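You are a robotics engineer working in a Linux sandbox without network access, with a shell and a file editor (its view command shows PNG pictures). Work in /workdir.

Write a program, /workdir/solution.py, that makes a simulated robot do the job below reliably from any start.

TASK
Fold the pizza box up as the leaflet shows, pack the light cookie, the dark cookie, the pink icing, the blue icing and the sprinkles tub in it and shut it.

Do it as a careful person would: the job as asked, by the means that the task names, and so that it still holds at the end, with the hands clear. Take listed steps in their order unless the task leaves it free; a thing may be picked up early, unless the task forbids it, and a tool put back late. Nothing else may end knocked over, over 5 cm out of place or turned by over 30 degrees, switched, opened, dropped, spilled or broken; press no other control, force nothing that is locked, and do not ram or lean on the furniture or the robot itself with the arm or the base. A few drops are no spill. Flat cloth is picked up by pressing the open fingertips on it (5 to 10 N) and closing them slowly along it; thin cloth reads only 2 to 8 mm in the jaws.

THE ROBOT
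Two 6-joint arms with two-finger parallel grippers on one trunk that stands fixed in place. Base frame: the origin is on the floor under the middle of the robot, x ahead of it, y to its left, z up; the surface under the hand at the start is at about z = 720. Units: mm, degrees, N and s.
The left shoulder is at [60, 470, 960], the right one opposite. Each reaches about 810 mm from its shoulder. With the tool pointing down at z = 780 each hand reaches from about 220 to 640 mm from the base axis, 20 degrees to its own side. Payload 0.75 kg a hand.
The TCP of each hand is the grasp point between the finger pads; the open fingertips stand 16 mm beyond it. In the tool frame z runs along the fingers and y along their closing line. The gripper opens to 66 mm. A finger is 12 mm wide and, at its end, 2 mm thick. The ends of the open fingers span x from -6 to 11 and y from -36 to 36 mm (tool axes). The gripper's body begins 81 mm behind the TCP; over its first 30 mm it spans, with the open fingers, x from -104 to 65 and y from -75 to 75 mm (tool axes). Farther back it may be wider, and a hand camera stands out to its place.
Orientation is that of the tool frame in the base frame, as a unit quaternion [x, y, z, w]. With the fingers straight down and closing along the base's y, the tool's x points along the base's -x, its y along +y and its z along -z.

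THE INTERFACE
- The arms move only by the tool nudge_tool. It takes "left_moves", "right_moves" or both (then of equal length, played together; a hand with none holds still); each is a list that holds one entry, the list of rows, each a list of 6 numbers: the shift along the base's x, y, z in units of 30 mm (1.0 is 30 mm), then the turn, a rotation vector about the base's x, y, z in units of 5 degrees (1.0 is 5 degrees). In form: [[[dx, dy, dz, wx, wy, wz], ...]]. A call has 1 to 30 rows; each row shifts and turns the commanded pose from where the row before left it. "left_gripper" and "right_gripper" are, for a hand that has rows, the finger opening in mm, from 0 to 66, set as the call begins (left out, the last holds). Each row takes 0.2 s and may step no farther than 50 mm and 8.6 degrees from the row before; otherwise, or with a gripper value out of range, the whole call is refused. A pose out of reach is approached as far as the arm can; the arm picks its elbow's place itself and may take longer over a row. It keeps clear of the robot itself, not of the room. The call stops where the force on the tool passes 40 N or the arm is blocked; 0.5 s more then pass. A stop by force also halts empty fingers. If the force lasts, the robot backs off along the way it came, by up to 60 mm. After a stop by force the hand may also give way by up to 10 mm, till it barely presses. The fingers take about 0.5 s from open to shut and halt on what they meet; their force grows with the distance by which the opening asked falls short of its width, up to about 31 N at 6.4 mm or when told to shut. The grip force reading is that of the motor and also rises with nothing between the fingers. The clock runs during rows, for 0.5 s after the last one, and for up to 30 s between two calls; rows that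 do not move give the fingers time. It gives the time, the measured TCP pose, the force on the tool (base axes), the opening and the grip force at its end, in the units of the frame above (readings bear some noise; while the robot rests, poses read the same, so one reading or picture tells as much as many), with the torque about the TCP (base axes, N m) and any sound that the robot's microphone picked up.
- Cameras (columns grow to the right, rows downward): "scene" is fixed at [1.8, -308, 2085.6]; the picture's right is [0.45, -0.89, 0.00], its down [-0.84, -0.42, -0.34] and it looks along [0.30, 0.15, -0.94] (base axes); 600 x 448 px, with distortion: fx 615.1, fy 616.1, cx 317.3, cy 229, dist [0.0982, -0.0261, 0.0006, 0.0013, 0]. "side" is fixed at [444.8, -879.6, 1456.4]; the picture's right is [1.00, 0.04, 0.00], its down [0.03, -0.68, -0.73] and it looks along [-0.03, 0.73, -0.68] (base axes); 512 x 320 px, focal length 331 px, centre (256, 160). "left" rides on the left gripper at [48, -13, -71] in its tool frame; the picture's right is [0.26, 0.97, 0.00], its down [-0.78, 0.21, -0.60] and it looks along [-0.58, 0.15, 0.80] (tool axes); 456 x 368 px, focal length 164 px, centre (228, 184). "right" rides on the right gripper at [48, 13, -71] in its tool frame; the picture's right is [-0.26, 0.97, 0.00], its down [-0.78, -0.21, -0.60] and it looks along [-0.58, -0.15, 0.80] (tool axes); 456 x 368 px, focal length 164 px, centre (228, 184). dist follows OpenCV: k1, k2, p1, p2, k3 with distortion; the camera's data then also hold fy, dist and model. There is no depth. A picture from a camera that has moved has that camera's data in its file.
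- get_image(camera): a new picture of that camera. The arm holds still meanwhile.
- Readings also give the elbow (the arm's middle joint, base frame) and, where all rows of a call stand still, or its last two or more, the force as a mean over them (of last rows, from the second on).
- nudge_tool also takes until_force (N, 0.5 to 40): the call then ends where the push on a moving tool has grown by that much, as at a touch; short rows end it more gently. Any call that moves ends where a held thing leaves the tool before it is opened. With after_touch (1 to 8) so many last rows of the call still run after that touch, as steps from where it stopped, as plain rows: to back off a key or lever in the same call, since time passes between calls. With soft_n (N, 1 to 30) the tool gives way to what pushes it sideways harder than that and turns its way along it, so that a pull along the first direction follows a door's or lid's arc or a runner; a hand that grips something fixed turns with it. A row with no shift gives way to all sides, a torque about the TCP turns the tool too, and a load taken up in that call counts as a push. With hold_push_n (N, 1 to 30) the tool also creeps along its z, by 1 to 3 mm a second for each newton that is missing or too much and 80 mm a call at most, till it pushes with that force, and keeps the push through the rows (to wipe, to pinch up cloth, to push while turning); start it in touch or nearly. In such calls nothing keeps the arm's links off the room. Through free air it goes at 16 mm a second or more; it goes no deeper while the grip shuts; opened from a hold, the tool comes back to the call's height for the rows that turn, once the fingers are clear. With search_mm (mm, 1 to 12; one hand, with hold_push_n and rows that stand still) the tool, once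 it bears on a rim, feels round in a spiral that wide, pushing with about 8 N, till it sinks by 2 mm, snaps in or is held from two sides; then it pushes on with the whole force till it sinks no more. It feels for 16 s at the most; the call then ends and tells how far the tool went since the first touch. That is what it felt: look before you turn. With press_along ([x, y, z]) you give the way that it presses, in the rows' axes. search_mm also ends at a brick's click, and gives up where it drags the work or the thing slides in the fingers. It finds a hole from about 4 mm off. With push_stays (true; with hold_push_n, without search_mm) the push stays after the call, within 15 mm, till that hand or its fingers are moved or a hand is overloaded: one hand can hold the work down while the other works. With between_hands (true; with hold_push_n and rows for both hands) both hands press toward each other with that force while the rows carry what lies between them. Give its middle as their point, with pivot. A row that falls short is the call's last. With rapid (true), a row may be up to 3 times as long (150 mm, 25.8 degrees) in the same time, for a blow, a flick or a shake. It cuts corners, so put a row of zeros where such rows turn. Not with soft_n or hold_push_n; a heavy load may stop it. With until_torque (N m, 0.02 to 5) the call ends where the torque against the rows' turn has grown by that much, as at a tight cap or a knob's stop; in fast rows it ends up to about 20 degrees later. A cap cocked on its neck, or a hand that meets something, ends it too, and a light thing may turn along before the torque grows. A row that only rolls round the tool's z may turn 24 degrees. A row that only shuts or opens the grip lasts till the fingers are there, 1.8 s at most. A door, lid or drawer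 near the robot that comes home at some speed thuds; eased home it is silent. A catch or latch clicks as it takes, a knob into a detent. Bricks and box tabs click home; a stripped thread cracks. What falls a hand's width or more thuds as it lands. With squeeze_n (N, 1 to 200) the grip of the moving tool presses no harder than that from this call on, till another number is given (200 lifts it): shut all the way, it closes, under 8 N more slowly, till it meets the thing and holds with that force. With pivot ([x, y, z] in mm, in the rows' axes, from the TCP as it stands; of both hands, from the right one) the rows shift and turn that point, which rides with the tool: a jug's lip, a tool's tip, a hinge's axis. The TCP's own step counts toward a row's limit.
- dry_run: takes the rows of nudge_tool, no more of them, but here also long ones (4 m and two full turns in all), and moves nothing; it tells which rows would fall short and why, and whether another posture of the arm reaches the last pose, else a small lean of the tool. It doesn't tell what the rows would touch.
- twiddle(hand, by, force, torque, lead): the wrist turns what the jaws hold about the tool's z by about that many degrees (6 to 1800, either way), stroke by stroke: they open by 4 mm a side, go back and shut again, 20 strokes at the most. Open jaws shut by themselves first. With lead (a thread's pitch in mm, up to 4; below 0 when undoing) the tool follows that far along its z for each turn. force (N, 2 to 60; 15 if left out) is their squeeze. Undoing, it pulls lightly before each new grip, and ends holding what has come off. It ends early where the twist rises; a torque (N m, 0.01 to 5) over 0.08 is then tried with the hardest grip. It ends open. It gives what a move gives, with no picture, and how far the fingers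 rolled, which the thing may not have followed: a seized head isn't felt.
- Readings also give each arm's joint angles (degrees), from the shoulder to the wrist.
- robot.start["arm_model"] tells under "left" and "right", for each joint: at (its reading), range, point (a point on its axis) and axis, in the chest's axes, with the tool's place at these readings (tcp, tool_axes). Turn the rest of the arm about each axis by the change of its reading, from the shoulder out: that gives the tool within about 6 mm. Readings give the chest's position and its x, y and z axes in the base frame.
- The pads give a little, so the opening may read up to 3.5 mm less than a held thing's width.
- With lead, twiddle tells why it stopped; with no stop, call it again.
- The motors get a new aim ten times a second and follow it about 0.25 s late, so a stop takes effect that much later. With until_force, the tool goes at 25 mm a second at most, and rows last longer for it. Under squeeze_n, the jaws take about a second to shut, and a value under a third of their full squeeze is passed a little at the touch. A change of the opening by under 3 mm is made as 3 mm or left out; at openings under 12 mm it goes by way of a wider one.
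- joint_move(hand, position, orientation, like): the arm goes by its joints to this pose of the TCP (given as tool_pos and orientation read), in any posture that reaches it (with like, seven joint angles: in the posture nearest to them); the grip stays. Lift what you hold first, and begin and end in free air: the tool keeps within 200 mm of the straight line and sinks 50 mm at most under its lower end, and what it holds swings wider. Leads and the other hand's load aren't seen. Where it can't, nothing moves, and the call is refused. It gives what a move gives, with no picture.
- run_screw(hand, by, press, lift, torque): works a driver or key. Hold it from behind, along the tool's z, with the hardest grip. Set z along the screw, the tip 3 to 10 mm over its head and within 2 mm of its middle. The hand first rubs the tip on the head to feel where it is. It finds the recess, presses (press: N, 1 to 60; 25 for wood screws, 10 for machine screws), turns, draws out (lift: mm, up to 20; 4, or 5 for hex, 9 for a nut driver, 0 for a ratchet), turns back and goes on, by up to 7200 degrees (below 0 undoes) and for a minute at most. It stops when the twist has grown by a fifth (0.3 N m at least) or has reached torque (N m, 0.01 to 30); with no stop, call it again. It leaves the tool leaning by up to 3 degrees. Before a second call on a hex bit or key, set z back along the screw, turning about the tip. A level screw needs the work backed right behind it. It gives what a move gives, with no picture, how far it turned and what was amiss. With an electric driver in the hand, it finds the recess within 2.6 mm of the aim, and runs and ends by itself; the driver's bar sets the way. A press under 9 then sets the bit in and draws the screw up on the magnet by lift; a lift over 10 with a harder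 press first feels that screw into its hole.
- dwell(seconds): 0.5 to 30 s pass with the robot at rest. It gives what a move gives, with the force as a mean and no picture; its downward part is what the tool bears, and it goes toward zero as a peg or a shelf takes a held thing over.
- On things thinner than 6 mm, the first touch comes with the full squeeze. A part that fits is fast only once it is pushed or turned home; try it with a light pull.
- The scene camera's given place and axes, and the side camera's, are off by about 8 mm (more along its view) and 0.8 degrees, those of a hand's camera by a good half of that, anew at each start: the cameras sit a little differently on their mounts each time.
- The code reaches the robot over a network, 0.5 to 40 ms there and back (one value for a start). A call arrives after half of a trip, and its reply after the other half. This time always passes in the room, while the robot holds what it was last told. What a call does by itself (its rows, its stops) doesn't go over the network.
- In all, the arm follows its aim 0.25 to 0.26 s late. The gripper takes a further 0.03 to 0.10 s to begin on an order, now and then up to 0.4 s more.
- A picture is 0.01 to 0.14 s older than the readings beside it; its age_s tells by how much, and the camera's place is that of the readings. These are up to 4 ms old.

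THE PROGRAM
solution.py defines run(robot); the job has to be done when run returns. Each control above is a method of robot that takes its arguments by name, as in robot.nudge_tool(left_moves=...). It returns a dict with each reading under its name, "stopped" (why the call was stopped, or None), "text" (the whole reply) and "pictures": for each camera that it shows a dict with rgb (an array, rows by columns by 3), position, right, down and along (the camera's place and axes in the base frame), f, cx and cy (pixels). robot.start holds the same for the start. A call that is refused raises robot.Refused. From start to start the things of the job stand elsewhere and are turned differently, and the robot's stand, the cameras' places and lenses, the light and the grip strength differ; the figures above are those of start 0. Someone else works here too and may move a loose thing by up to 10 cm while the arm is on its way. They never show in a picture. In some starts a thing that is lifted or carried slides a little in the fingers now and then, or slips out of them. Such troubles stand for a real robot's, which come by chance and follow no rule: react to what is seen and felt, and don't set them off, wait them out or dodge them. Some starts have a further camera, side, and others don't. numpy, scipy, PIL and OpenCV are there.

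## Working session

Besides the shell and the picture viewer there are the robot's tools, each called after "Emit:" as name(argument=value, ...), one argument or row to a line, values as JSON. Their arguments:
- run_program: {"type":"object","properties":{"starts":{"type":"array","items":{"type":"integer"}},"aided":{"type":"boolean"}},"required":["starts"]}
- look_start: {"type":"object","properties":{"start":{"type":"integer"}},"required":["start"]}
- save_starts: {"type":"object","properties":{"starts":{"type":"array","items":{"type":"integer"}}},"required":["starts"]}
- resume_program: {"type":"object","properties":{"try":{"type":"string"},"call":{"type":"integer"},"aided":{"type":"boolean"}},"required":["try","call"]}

Start 0 reads:
clock: 0.0
left_tool_pos: [352.3, 226.0, 1019.7]
left_orientation: [0.001, 1.0, 0.003, -0.003]
left_ft_force: [-0.4, 0.6, 0.1]
left_moment: [-0.01, -0.03, 0.02]
left_finger_gap: 66.0
left_finger_force: 0.1
left_joint angles: [39.9, 4.9, 0.0, 91.7, 0.0, 84.0, 39.8]
left_elbow: [125.1, 415.9, 1254.2]
right_tool_pos: [333.6, -118.1, 1032.8]
right_orientation: [0.0, 1.0, -0.005, -0.004]
right_ft_force: [-0.7, -0.5, 0.7]
right_moment: [-0.02, 0.02, 0.0]
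right_finger_gap: 66.0
right_finger_force: 0.0
right_joint angles: [52.1, 17.9, 0.0, 71.1, 0.1, 91.8, 52.0]
right_elbow: [150.9, -353.0, 1226.9]
chest position: [0.3, -0.0, 960.1]
chest axes: [[1.0, 0.0, 0.0], [0.0, 1.0, 0.0], [0.0, 0.0, 1.0]]
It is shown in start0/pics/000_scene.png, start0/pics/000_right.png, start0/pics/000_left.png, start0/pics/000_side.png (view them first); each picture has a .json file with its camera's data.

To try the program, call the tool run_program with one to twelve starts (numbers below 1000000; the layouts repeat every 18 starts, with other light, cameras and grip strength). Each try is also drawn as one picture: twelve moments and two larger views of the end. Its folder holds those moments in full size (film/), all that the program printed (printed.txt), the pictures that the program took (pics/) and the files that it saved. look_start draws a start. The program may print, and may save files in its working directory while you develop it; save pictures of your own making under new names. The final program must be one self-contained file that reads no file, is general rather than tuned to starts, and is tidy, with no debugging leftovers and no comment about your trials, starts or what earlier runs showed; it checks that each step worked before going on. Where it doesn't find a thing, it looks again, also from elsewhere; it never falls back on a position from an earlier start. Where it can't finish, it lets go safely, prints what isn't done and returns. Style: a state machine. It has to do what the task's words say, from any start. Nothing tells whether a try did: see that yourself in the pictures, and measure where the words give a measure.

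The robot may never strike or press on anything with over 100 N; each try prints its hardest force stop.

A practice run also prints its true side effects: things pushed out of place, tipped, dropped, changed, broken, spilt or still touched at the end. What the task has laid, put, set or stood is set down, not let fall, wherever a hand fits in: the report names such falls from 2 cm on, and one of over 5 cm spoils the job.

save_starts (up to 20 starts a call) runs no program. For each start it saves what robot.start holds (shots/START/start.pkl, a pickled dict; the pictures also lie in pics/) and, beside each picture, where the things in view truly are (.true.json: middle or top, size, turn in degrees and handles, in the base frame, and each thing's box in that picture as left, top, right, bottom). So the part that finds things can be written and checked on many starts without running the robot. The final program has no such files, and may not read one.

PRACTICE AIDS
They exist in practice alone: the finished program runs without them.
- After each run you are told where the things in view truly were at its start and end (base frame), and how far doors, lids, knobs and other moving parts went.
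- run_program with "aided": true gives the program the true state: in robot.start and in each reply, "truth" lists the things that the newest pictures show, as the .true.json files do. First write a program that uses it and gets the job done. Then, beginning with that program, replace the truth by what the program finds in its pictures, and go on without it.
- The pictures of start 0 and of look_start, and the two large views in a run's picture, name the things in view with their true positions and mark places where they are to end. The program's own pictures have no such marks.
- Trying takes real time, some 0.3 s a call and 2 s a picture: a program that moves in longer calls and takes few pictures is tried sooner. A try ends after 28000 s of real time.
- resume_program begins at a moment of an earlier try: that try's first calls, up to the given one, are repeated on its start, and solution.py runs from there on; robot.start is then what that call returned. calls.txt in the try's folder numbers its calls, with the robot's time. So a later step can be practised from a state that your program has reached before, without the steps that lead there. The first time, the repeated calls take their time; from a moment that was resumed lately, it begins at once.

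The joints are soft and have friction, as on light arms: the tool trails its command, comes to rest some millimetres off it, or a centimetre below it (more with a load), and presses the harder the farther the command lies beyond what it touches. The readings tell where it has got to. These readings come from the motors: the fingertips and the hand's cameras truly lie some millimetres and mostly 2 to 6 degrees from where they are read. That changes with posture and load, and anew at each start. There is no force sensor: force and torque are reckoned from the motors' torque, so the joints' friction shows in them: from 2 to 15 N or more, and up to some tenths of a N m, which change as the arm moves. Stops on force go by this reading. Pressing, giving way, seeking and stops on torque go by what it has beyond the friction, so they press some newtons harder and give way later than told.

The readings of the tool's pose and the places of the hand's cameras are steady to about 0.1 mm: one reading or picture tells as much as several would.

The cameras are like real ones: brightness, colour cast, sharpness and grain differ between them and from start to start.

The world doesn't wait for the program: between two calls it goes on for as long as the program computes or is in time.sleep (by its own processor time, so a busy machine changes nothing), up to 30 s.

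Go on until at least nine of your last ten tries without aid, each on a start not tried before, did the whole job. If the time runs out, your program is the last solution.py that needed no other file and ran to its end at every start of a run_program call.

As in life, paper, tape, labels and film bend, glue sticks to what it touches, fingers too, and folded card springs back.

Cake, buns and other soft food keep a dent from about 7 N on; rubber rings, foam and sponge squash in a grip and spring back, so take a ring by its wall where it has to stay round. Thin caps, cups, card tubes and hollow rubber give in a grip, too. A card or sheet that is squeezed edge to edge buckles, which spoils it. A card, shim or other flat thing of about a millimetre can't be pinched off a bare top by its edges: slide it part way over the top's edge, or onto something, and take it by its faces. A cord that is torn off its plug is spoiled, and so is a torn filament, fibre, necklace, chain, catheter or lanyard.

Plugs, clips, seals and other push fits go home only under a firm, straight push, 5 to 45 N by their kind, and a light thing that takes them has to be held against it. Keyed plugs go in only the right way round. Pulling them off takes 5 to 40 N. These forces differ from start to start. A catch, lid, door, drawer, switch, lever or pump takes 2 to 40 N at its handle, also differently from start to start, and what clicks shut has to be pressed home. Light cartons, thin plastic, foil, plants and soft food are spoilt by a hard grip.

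```bash
cd /workdir; ls -laR . | head -100; nproc; free -g; python3 -c "import sys; print(sys.version)"; pip list 2>/dev/null | head -100
```

```text
.:
total 16
drwxr-xr-x  4 agent agent 4096 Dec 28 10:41 .
drwxr-xr-x 22 root  root  4096 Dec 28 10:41 ..
drwxr-xr-x  2 agent agent 4096 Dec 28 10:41 pics
drwxr-xr-x  3 agent agent 4096 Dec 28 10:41 start0

./pics:
total 8
drwxr-xr-x 2 agent agent 4096 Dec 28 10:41 .
drwxr-xr-x 4 agent agent 4096 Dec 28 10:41 ..

./start0:
total 12
drwxr-xr-x 3 agent agent 4096 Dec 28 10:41 .
drwxr-xr-x 4 agent agent 4096 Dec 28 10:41 ..
drwxr-xr-x 2 agent agent 4096 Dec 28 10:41 pics

./start0/pics:
total 1200
drwxr-xr-x 2 agent agent   4096 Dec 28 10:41 .
drwxr-xr-x 3 agent agent   4096 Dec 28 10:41 ..
-rw-r--r-- 1 agent agent    196 Jan  1  1970 000_left.json
-rw-r--r-- 1 agent agent 241359 Jan  1  1970 000_left.png
-rw-r--r-- 1 agent agent    198 Jan  1  1970 000_right.json
-rw-r--r-- 1 agent agent 251753 Jan  1  1970 000_right.png
-rw-r--r-- 1 agent agent    272 Jan  1  1970 000_scene.json
-rw-r--r-- 1 agent agent 414111 Jan  1  1970 000_scene.png
-rw-r--r-- 1 agent agent    195 Jan  1  1970 000_side.json
-rw-r--r-- 1 agent agent 289802 Jan  1  1970 000_side.png
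2
               total        used        free      shared  buff/cache   available
Mem:               3           0           3           0           0           3
Swap:              0           0           0
3.13.15 (main, Aug  5 2026, 12:25:43) [GCC 15.3.0]
```

View /workdir/start0/pics/000_scene.png

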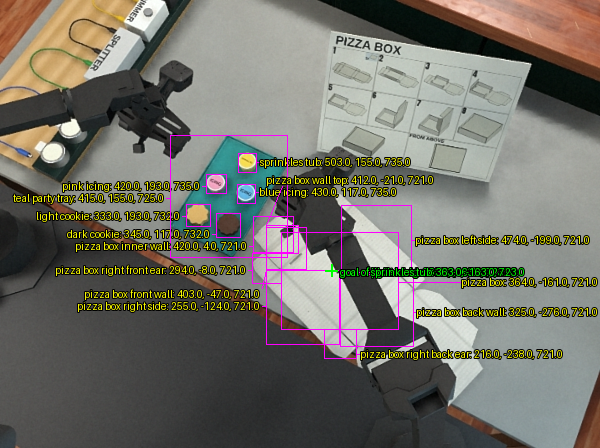

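View /workdir/start0/pics/000_side.png

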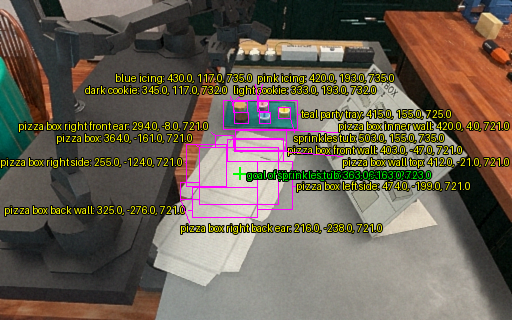

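View /workdir/start0/pics/000_left.png

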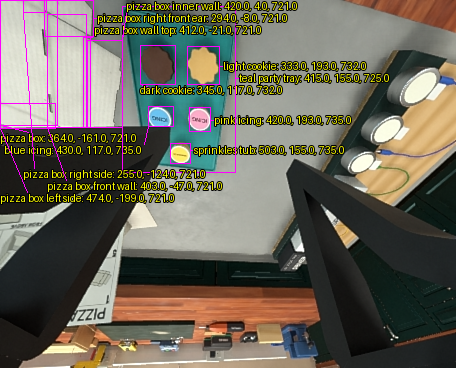

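View /workdir/start0/pics/000_right.png

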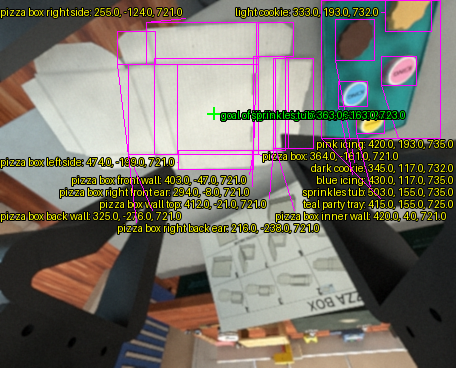

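Emit:
save_starts(
  starts=[0,1,2,3,4,5,6,7,8,9,10,11,12,13,14,15,16,17],
)

```text
shots/0: start.pkl, pics/000_scene.true.json, pics/000_right.true.json, pics/000_left.true.json, pics/000_side.true.json
shots/1: start.pkl, pics/000_scene.true.json, pics/000_right.true.json, pics/000_left.true.json, pics/000_side.true.json
shots/2: start.pkl, pics/000_scene.true.json, pics/000_right.true.json, pics/000_left.true.json, pics/000_side.true.json
shots/3: start.pkl, pics/000_scene.true.json, pics/000_right.true.json, pics/000_left.true.json, pics/000_side.true.json
shots/4: start.pkl, pics/000_scene.true.json, pics/000_right.true.json, pics/000_left.true.json, pics/000_side.true.json
shots/5: start.pkl, pics/000_scene.true.json, pics/000_right.true.json, pics/000_left.true.json, pics/000_side.true.json
shots/6: start.pkl, pics/000_scene.true.json, pics/000_right.true.json, pics/000_left.true.json, pics/000_side.true.json
shots/7: start.pkl, pics/000_scene.true.json, pics/000_right.true.json, pics/000_left.true.json, pics/000_side.true.json
shots/8: start.pkl, pics/000_scene.true.json, pics/000_right.true.json, pics/000_left.true.json, pics/000_side.true.json
shots/9: start.pkl, pics/000_scene.true.json, pics/000_right.true.json, pics/000_left.true.json, pics/000_side.true.json
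shots/10: start.pkl, pics/000_scene.true.json, pics/000_right.true.json, pics/000_left.true.json, pics/000_side.true.json
shots/11: start.pkl, pics/000_scene.true.json, pics/000_right.true.json, pics/000_left.true.json, pics/000_side.true.json
shots/12: start.pkl, pics/000_scene.true.json, pics/000_right.true.json, pics/000_left.true.json, pics/000_side.true.json
shots/13: start.pkl, pics/000_scene.true.json, pics/000_right.true.json, pics/000_left.true.json, pics/000_side.true.json
shots/14: start.pkl, pics/000_scene.true.json, pics/000_right.true.json, pics/000_left.true.json, pics/000_side.true.json
shots/15: start.pkl, pics/000_scene.true.json, pics/000_right.true.json, pics/000_left.true.json, pics/000_side.true.json
shots/16: start.pkl, pics/000_scene.true.json, pics/000_right.true.json, pics/000_left.true.json, pics/000_side.true.json
shots/17: start.pkl, pics/000_scene.true.json, pics/000_right.true.json, pics/000_left.true.json, pics/000_side.true.json
```

```bash
cd /workdir; cat start0/pics/*.json; python3 -c "
import numpy, scipy, PIL, cv2
print(numpy.__version__, scipy.__version__, PIL.__version__, cv2.__version__)
"; python3 -c "import matplotlib; print(matplotlib.__version__)"; python3 -c "import mujoco"; which gcc g++ cc
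```

```text
{"position": [304.7, 213.8, 1089.7], "right": [-0.2548, 0.9669, 0.0077], "down": [0.7811, 0.2012, 0.5911], "along": [0.5701, 0.1566, -0.8066], "f": 164.5, "cx": 228.0, "cy": 184.0, "age_s": 0.022}{"position": [285.9, -104.2, 1104.2], "right": [0.2553, 0.9667, -0.0134], "down": [0.7814, -0.1981, 0.5918], "along": [0.5695, -0.1615, -0.806], "f": 164.5, "cx": 228.0, "cy": 184.0, "age_s": 0.056}{"position": [1.8, -308.0, 2085.6], "right": [0.4486, -0.8937, 0.0], "down": [-0.8412, -0.4222, -0.3379], "along": [0.302, 0.1516, -0.9412], "f": 615.1, "cx": 317.3, "cy": 229.0, "fy": 616.1, "dist": [0.0982, -0.0261, 0.0006, 0.0013, 0], "model": "radial", "age_s": 0.067}{"position": [444.8, -879.6, 1456.4], "right": [0.9991, 0.0417, 0.0], "down": [0.0285, -0.6839, -0.729], "along": [-0.0304, 0.7283, -0.6845], "f": 330.6, "cx": 256.0, "cy": 160.0, "age_s": 0.079}2.3.5 1.16.1 12.3.0 4.12.0Traceback (most recent call last):
  File "<string>", line 1, in <module>
    import matplotlib; print(matplotlib.__version__)
    ^^^^^^^^^^^^^^^^^
ModuleNotFoundError: No module named 'matplotlib'
which: no gcc in (/usr/local/sbin:/usr/local/bin:/usr/sbin:/usr/bin:/sbin:/bin)
which: no g++ in (/usr/local/sbin:/usr/local/bin:/usr/sbin:/usr/bin:/sbin:/bin)
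which: no cc in (/usr/local/sbin:/usr/local/bin:/usr/sbin:/usr/bin:/sbin:/bin)
```

```bash
cd /workdir; ls -R shots/0; cat shots/0/pics/000_scene.true.json; echo; cat shots/0/pics/000_right.true.json; python3 -c "
import pickle
d=pickle.load(open('shots/0/start.pkl','rb'))
for k,v in d.items():
    if k=='pictures':
        for c,p in v.items(): print(c,{a:(b.shape if hasattr(b,'shape') else b) for a,b in p.items()})
    else: print(k,':',v)
"
```

```text
shots/0:
pics
start.pkl

shots/0/pics:
000_left.json
000_left.png
000_left.true.json
000_right.json
000_right.png
000_right.true.json
000_scene.json
000_scene.png
000_scene.true.json
000_side.json
000_side.png
000_side.true.json
{"time_s": 0.0, "things": [{"name": "pizza box", "centre": [364.0, -161.0, 721.0], "size": [183.0, 193.0, 3.0], "yaw": 161.0, "tilt": 0, "foot_top_z": [720.0, 723.0], "box": [281, 232, 398, 329]}, {"name": "light cookie", "centre": [333.0, 193.0, 732.0], "size": [54.0, 54.0, 16.0], "yaw": -90.0, "tilt": 0, "foot_top_z": [724.0, 740.0], "box": [186, 204, 210, 226]}, {"name": "pizza box inside", "top": [363.0, -163.0, 723.0], "size": [156.0, 156.0], "yaw": 161.0}, {"name": "dark cookie", "centre": [345.0, 117.0, 732.0], "size": [54.0, 54.0, 16.0], "yaw": -70.0, "tilt": 0, "foot_top_z": [724.0, 740.0], "box": [216, 213, 240, 237]}, {"name": "pink icing", "centre": [420.0, 193.0, 735.0], "size": [42.0, 42.0, 23.0], "yaw": -90.0, "tilt": 0, "foot_top_z": [724.0, 747.0], "box": [206, 174, 226, 193]}, {"name": "blue icing", "centre": [430.0, 117.0, 735.0], "size": [42.0, 42.0, 23.0], "yaw": -90.0, "tilt": 0, "foot_top_z": [724.0, 747.0], "box": [237, 184, 255, 203]}, {"name": "sprinkles tub", "centre": [503.0, 155.0, 735.0], "size": [42.0, 42.0, 23.0], "yaw": -90.0, "tilt": 0, "foot_top_z": [724.0, 747.0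], "box": [238, 153, 256, 172]}, {"name": "teal party tray", "centre": [415.0, 155.0, 725.0], "size": [170.0, 270.0, 10.0], "yaw": -90.0, "tilt": 0, "foot_top_z": [720.0, 730.0], "box": [170, 135, 287, 257]}, {"name": "pizza box right side", "centre": [255.0, -124.0, 721.0], "moves": "turns", "axis": [0.32, 0.95, 0.0], "pivot": [277.0, -132.0, 721.0], "now": 0.0, "shut_open": [90.0, 0.0], "box": [266, 270, 339, 344]}, {"name": "pizza box front wall", "centre": [403.0, -47.0, 721.0], "moves": "turns", "axis": [0.95, -0.32, 0.0], "pivot": [395.0, -70.0, 721.0], "now": -0.0, "shut_open": [90.0, 0.0], "box": [266, 227, 306, 269]}, {"name": "pizza box right front ear", "centre": [294.0, -8.0, 721.0], "handles": [[305.0, 12.0, 721.0]], "moves": "turns", "axis": [0.95, -0.32, 0.0], "pivot": [284.0, -36.0, 721.0], "now": -0.0, "shut_open": [90.0, 0.0], "box": [252, 253, 281, 283]}, {"name": "pizza box wall top", "centre": [412.0, -21.0, 721.0], "moves": "turns", "axis": [0.95, -0.32, 0.0], "pivot": [411.0, -24.0, 721.0], "now": -0.0, "shut_open": [90.0, 0.0], "box": [266, 225, 298, 253]}, {"name": "pizza box inner wall", "centre": [420.0, 4.0, 721.0], "handles": [[425.0, 19.0, 721.0]], "moves": "turns", "axis": [0.95, -0.32, 0.0], "pivot": [413.0, -18.0, 721.0], "now": 0.0, "shut_open": [90.0, 0.0], "box": [253, 216, 293, 252]}, {"name": "pizza box back wall", "centre": [325.0, -276.0, 721.0], "moves": "turns", "axis": [-0.95, 0.32, 0.0], "pivot": [333.0, -253.0, 721.0], "now": -0.0, "shut_open": [90.0, 0.0], "box": [340, 274, 413, 346]}, {"name": "pizza box left side", "centre": [474.0, -199.0, 721.0], "moves": "turns", "axis": [-0.32, -0.95, 0.0], "pivot": [451.0, -191.0, 721.0], "now": 0.0, "shut_open": [90.0, 0.0], "box": [341, 205, 411, 272]}, {"name": "pizza box right back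 ear", "centre": [216.0, -238.0, 721.0], "handles": [[213.0, -259.0, 721.0]], "moves": "turns", "axis": [-0.95, 0.32, 0.0], "pivot": [224.0, -212.0, 721.0], "now": 0.0, "shut_open": [90.0, 0.0], "box": [324, 329, 356, 358]}]}
{"time_s": 0.0, "things": [{"name": "pizza box", "centre": [364.0, -161.0, 721.0], "size": [183.0, 193.0, 3.0], "yaw": 161.0, "tilt": 0, "foot_top_z": [720.0, 723.0], "box": [154, 58, 258, 154]}, {"name": "light cookie", "centre": [333.0, 193.0, 732.0], "size": [54.0, 54.0, 16.0], "yaw": -90.0, "tilt": 0, "foot_top_z": [724.0, 740.0], "box": [385, 0, 431, 31]}, {"name": "pizza box inside", "top": [363.0, -163.0, 723.0], "size": [156.0, 156.0], "yaw": 161.0}, {"name": "dark cookie", "centre": [345.0, 117.0, 732.0], "size": [54.0, 54.0, 16.0], "yaw": -70.0, "tilt": 0, "foot_top_z": [724.0, 740.0], "box": [335, 19, 374, 60]}, {"name": "pink icing", "centre": [420.0, 193.0, 735.0], "size": [42.0, 42.0, 23.0], "yaw": -90.0, "tilt": 0, "foot_top_z": [724.0, 747.0], "box": [381, 56, 416, 85]}, {"name": "blue icing", "centre": [430.0, 117.0, 735.0], "size": [42.0, 42.0, 23.0], "yaw": -90.0, "tilt": 0, "foot_top_z": [724.0, 747.0], "box": [338, 81, 367, 106]}, {"name": "sprinkles tub", "centre": [503.0, 155.0, 735.0], "size": [42.0, 42.0, 23.0], "yaw": -90.0, "tilt": 0, "foot_top_z": [724.0, 747.0], "box": [356, 111, 384, 133]}, {"name": "teal party tray", "centre": [415.0, 155.0, 725.0], "size": [170.0, 270.0, 10.0], "yaw": -90.0, "tilt": 0, "foot_top_z": [720.0, 730.0], "box": [321, 0, 440, 138]}, {"name": "pizza box right side", "centre": [255.0, -124.0, 721.0], "moves": "turns", "axis": [0.32, 0.95, 0.0], "pivot": [277.0, -132.0, 721.0], "now": 0.0, "shut_open": [90.0, 0.0], "box": [146, 22, 258, 64]}, {"name": "pizza box front wall", "centre": [403.0, -47.0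, 721.0], "moves": "turns", "axis": [0.95, -0.32, 0.0], "pivot": [395.0, -70.0, 721.0], "now": -0.0, "shut_open": [90.0, 0.0], "box": [253, 56, 285, 150]}, {"name": "pizza box right front ear", "centre": [294.0, -8.0, 721.0], "handles": [[305.0, 12.0, 721.0]], "moves": "turns", "axis": [0.95, -0.32, 0.0], "pivot": [284.0, -36.0, 721.0], "now": -0.0, "shut_open": [90.0, 0.0], "box": [256, 22, 293, 56]}, {"name": "pizza box wall top", "centre": [412.0, -21.0, 721.0], "moves": "turns", "axis": [0.95, -0.32, 0.0], "pivot": [411.0, -24.0, 721.0], "now": -0.0, "shut_open": [90.0, 0.0], "box": [273, 58, 288, 148]}, {"name": "pizza box inner wall", "centre": [420.0, 4.0, 721.0], "handles": [[425.0, 19.0, 721.0]], "moves": "turns", "axis": [0.95, -0.32, 0.0], "pivot": [413.0, -18.0, 721.0], "now": 0.0, "shut_open": [90.0, 0.0], "box": [275, 58, 313, 148]}, {"name": "pizza box back wall", "centre": [325.0, -276.0, 721.0], "moves": "turns", "axis": [-0.95, 0.32, 0.0], "pivot": [333.0, -253.0, 721.0], "now": -0.0, "shut_open": [90.0, 0.0], "box": [128, 64, 177, 154]}, {"name": "pizza box left side", "centre": [474.0, -199.0, 721.0], "moves": "turns", "axis": [-0.32, -0.95, 0.0], "pivot": [451.0, -191.0, 721.0], "now": 0.0, "shut_open": [90.0, 0.0], "box": [178, 150, 252, 169]}, {"name": "pizza box right back ear", "centre": [216.0, -238.0, 721.0], "handles": [[213.0, -259.0, 721.0]], "moves": "turns", "axis": [-0.95, 0.32, 0.0], "pivot": [224.0, -212.0, 721.0], "now": 0.0, "shut_open": [90.0, 0.0], "box": [117, 31, 155, 64]}]}stopped : None
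text : clock: 0.0
left_tool_pos: [352.3, 226.0, 1019.7]
left_orientation: [0.001, 1.0, 0.003, -0.003]
left_ft_force: [-0.4, 0.6, 0.1]
left_moment: [-0.01, -0.03, 0.02]
left_finger_gap: 66.0
left_finger_force: 0.1
left_joint angles: [39.9, 4.9, 0.0, 91.7, 0.0, 84.0, 39.8]
left_elbow: [125.1, 415.9, 1254.2]
right_tool_pos: [333.6, -118.1, 1032.8]
right_orientation: [0.0, 1.0, -0.005, -0.004]
right_ft_force: [-0.7, -0.5, 0.7]
right_moment: [-0.02, 0.02, 0.0]
right_finger_gap: 66.0
right_finger_force: 0.0
right_joint angles: [52.1, 17.9, 0.0, 71.1, 0.1, 91.8, 52.0]
right_elbow: [150.9, -353.0, 1226.9]
chest position: [0.3, -0.0, 960.1]
chest axes: [[1.0, 0.0, 0.0], [0.0, 1.0, 0.0], [0.0, 0.0, 1.0]]
clock : 0.0
left_tool_pos : [352.3, 226.0, 1019.7]
left_orientation : [0.001, 1.0, 0.003, -0.003]
left_ft_force : [-0.4, 0.6, 0.1]
left_moment : [-0.01, -0.03, 0.02]
left_finger_gap : 66.0
left_finger_force : 0.1
left_joint angles : [39.9, 4.9, 0.0, 91.7, 0.0, 84.0, 39.8]
left_elbow : [125.1, 415.9, 1254.2]
right_tool_pos : [333.6, -118.1, 1032.8]
right_orientation : [0.0, 1.0, -0.005, -0.004]
right_ft_force : [-0.7, -0.5, 0.7]
right_moment : [-0.02, 0.02, 0.0]
right_finger_gap : 66.0
right_finger_force : 0.0
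right_joint angles : [52.1, 17.9, 0.0, 71.1, 0.1, 91.8, 52.0]
right_elbow : [150.9, -353.0, 1226.9]
chest position : [0.3, -0.0, 960.1]
chest axes : [[1.0, 0.0, 0.0], [0.0, 1.0, 0.0], [0.0, 0.0, 1.0]]
scene {'position': (3,), 'right': (3,), 'down': (3,), 'along': (3,), 'f': 615.1, 'cx': 317.3, 'cy': 229.0, 'fy': 616.1, 'dist': (5,), 'model': 'radial', 'age_s': 0.067, 'rgb': (448, 600, 3)}
right {'position': (3,), 'right': (3,), 'down': (3,), 'along': (3,), 'f': 164.5, 'cx': 228.0, 'cy': 184.0, 'age_s': 0.056, 'rgb': (368, 456, 3)}
left {'position': (3,), 'right': (3,), 'down': (3,), 'along': (3,), 'f': 164.5, 'cx': 228.0, 'cy': 184.0, 'age_s': 0.022, 'rgb': (368, 456, 3)}
side {'position': (3,), 'right': (3,), 'down': (3,), 'along': (3,), 'f': 330.6, 'cx': 256.0, 'cy': 160.0, 'age_s': 0.079, 'rgb': (320, 512, 3)}
arm_model : {'left': {'at': [39.86, 4.88, 0.01, 91.71, 0.01, 84.04, 39.75], 'range': [[-175.0, 175.0], [-104.0, 70.0], [0.0, 0.0], [2.0, 178.0], [-175.0, 175.0], [-105.0, 126.0], [-175.0, 175.0]], 'point': [[60.0, 470.0, -48.0], [60.0, 470.0, 0.0], [60.0, 470.0, 0.0], [125.2, 415.6, 293.8], [277.7, 288.3, 270.9], [353.9, 224.6, 259.4], [353.0, 225.3, 154.6]], 'axis': [[0.0, 0.0, -1.0], [0.6409, 0.7676, 0.0], [0.0, 0.0, 0.0], [0.6409, 0.7676, 0.0], [-0.7625, 0.6367, 0.1149], [0.6409, 0.7676, -0.0002], [0.0086, -0.0069, 0.9999]], 'slides': [False, False, False, False, False, False, False], 'tcp': [352.3, 226.0, 59.6], 'tool_axes': [[-1.0, 0.0011, 0.0078], [0.0011, 1.0, 0.0069], [-0.0078, 0.0069, -0.9999]]}, 'right': {'at': [52.1, 17.86, 0.0, 71.13, 0.07, 91.8, 52.04], 'range': [[-175.0, 175.0], [-104.0, 70.0], [0.0, 0.0], [2.0, 178.0], [-175.0, 175.0], [-105.0, 126.0], [-175.0, 175.0]], 'point': [[60.0, -470.0, -48.1], [60.0, -470.0, 0.0], [60.0, -470.0, 0.0], [151.3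, -352.7, 267.3], [274.2, -194.9, 270.8], [335.6, -116.0, 272.6], [334.6, -117.0, 167.8]], 'axis': [[0.0, 0.0, 1.0], [-0.7891, 0.6142, 0.0], [0.0, 0.0, 0.0], [-0.7891, 0.6142, 0.0], [0.6142, 0.789, 0.0177], [-0.7891, 0.6142, 0.0013], [-0.0095, -0.0101, -0.9999]], 'slides': [False, False, False, False, False, False, False], 'tcp': [333.8, -118.0, 72.8], 'tool_axes': [[-1.0, -0.0004, 0.0087], [-0.0005, 0.9999, -0.0101], [-0.0087, -0.0101, -0.9999]]}}
```

```bash
cd /workdir; mkdir -p tmp; python3 -c "
from PIL import Image
ims=[Image.open(f'shots/{i}/pics/000_scene.png') for i in range(18)]
for k in range(2):
    W=Image.new('RGB',(1800,448*3))
    for j in range(9):
        W.paste(ims[k*9+j],((j%3)*600,(j//3)*448))
    W.save(f'tmp/scenes{k}.png')
"; ls shots/*/pics | grep side.png | wc -l
```

```text
18
```

View /workdir/tmp/scenes0.png

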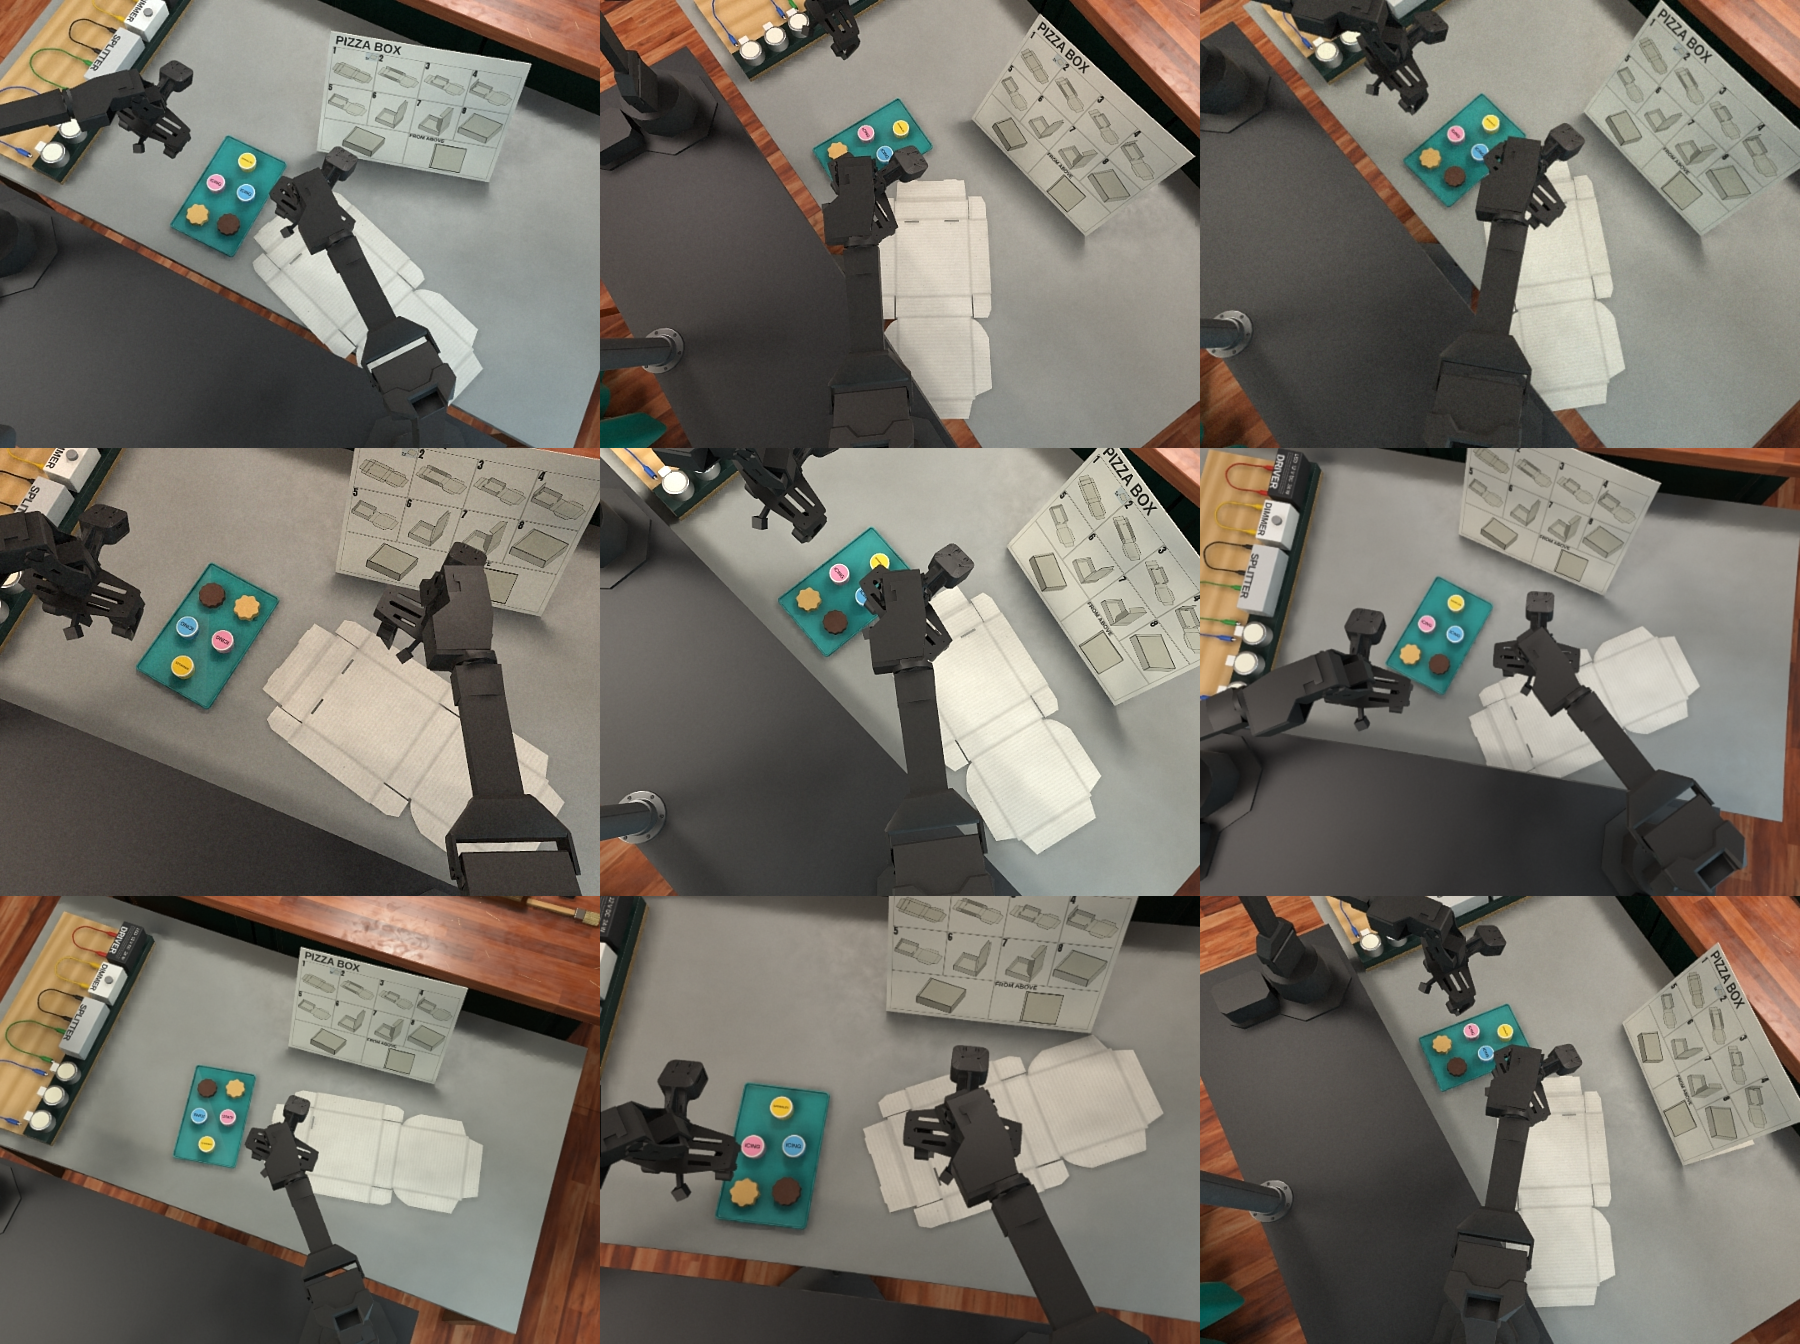

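View /workdir/tmp/scenes1.png

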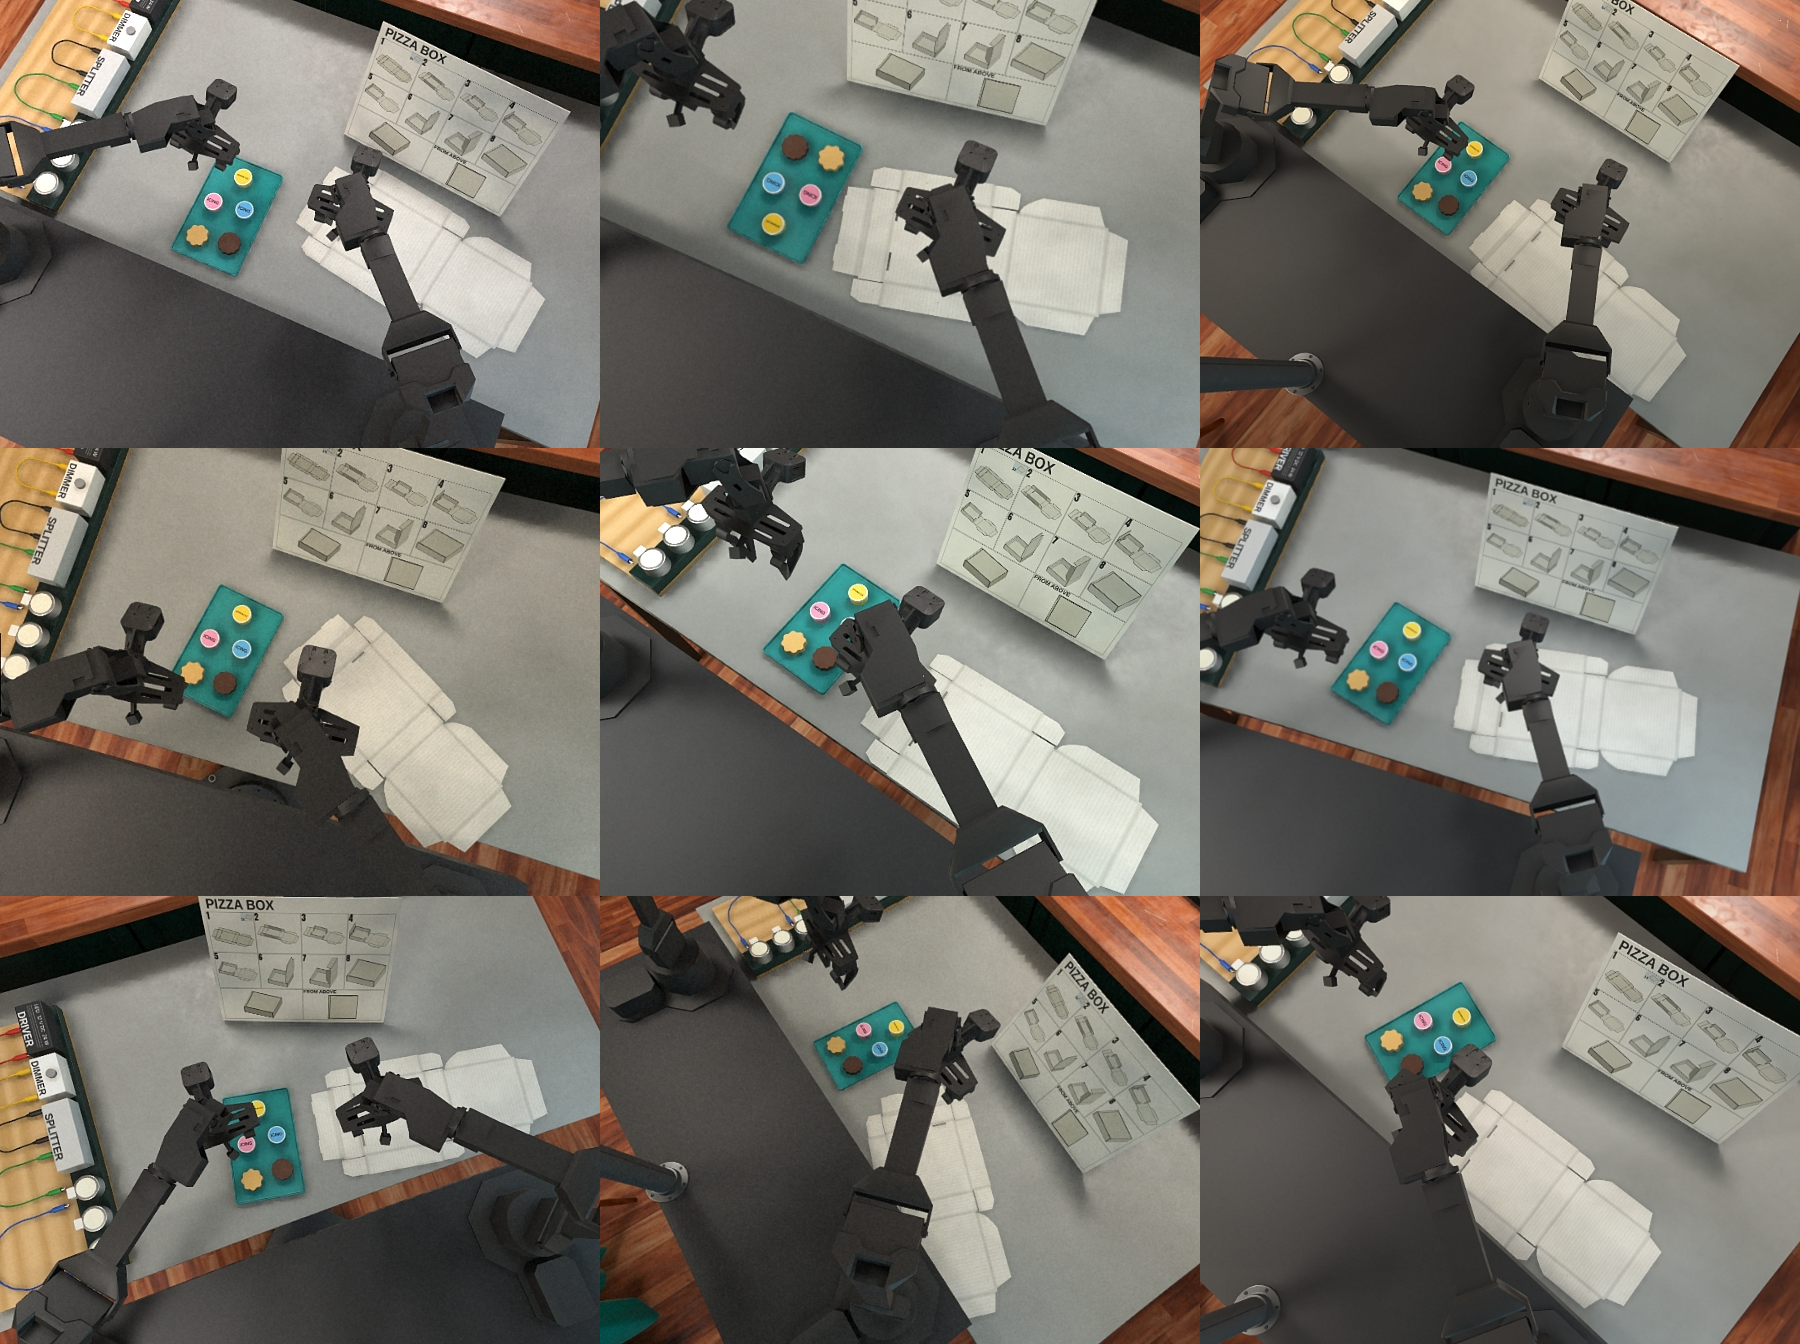

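```bash
cd /workdir; cat > tmp/tab.py <<'E'
import json,pickle,glob,numpy as np
allnames=set()
for i in range(18):
    T={}
    for f in glob.glob(f'shots/{i}/pics/*.true.json'):
        for t in json.load(open(f))['things']: T[t['name']]=t
    allnames|=set(T)
    d=pickle.load(open(f'shots/{i}/start.pkl','rb'))
    b=T['pizza box']
    print(i,'box',b['centre'],b['size'],b['yaw'],'inside',T.get('pizza box inside',{}).get('size'),'tray',T['teal party tray']['centre'],T['teal party tray']['yaw'],'chest',d['chest position'],list(d['pictures']), d['pictures']['scene']['position'],d['pictures']['scene']['f'])
    print('    ',[(n,T[n]['centre'],T[n]['size']) for n in ['light cookie','sprinkles tub'] if n in T], d['left_tool_pos'],d['right_tool_pos'],d['arm_model']['left']['point'][0],d['pictures']['left']['f'],d['pictures']['right']['f'])
print(allnames)
E
python3 tmp/tab.py
```

```text
0 box [364.0, -161.0, 721.0] [183.0, 193.0, 3.0] 161.0 inside [156.0, 156.0] tray [415.0, 155.0, 725.0] -90.0 chest [0.3, -0.0, 960.1] ['scene', 'right', 'left', 'side'] [ 1.8000e+00 -3.0800e+02  2.0856e+03] 615.1
     [('light cookie', [333.0, 193.0, 732.0], [54.0, 54.0, 16.0]), ('sprinkles tub', [503.0, 155.0, 735.0], [42.0, 42.0, 23.0])] [352.3, 226.0, 1019.7] [333.6, -118.1, 1032.8] [60.0, 470.0, -48.0] 164.5 164.5
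1 box [375.0, -152.0, 721.0] [183.0, 193.0, 3.0] 146.0 inside [156.0, 156.0] tray [415.0, 171.0, 725.0] -92.0 chest [0.1, 0.1, 960.1] ['scene', 'right', 'left', 'side'] [ 243.1 -287.8 1792.5] 439.3
     [('light cookie', [334.0, 212.0, 732.0], [54.0, 54.0, 16.0]), ('sprinkles tub', [503.0, 168.0, 735.0], [42.0, 42.0, 23.0])] [438.5, 278.4, 1017.7] [284.3, -56.4, 1041.0] [60.0, 470.0, -48.1] 164.5 164.5
2 box [408.0, -250.0, 721.0] [183.0, 193.0, 3.0] 148.0 inside [156.0, 156.0] tray [412.0, 59.0, 725.0] -86.0 chest [0.1, -0.0, 960.1] ['scene', 'right', 'left', 'side'] [ 224.  -372.7 1743.5] 440.8
     [('light cookie', [328.0, 92.0, 732.0], [54.0, 54.0, 16.0]), ('sprinkles tub', [500.0, 65.0, 735.0], [42.0, 42.0, 23.0])] [338.0, 104.5, 983.2] [364.7, -204.2, 1009.6] [60.0, 470.0, -48.1] 164.5 164.5
3 box [413.0, -246.0, 721.0] [183.0, 193.0, 3.0] 165.0 inside [156.0, 156.0] tray [448.0, 111.0, 725.0] 82.0 chest [0.0, 0.0, 960.0] ['scene', 'right', 'left', 'side'] [ 144.1 -255.6 1742.4] 541.4
     [('light cookie', [524.0, 62.0, 732.0], [54.0, 54.0, 16.0]), ('sprinkles tub', [361.0, 123.0, 735.0], [42.0, 42.0, 23.0])] [323.6, 144.0, 1013.2] [454.1, -275.8, 989.0] [60.0, 470.0, -48.1] 164.5 164.5
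4 box [411.0, -230.0, 721.0] [183.0, 193.0, 3.0] 166.0 inside [156.0, 156.0] tray [362.0, 96.0, 725.0] -94.0 chest [-0.2, 0.0, 959.9] ['scene', 'right', 'left', 'side'] [ 179.2 -280.7 1786.8] 501.7
     [('light cookie', [283.0, 139.0, 732.0], [54.0, 54.0, 16.0]), ('sprinkles tub', [450.0, 90.0, 735.0], [42.0, 42.0, 23.0])] [327.1, 135.8, 1039.4] [331.1, -125.7, 1020.5] [60.0, 470.0, -48.0] 164.5 164.5Traceback (most recent call last):
  File "/workdir/tmp/tab.py", line 10, in <module>
    print(i,'box',b['centre'],b['size'],b['yaw'],'inside',T.get('pizza box inside',{}).get('size'),'tray',T['teal party tray']['centre'],T['teal party tray']['yaw'],'chest',d['chest position'],list(d['pictures']), d['pictures']['scene']['position'],d['pictures']['scene']['f'])
                                                                                                          ~^^^^^^^^^^^^^^^^^^^
KeyError: 'teal party tray'
```

```bash
cd /workdir; python3 -c "
from PIL import Image
im=Image.open('shots/13/pics/000_scene.png').crop((330,0,600,220)).resize((1350,1100),Image.LANCZOS); im.save('tmp/a.png')
im=Image.open('shots/3/pics/000_scene.png').crop((250,150,580,440)).resize((1320,1160),Image.LANCZOS); im.save('tmp/b.png')
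"
```

```text
(no output)
```

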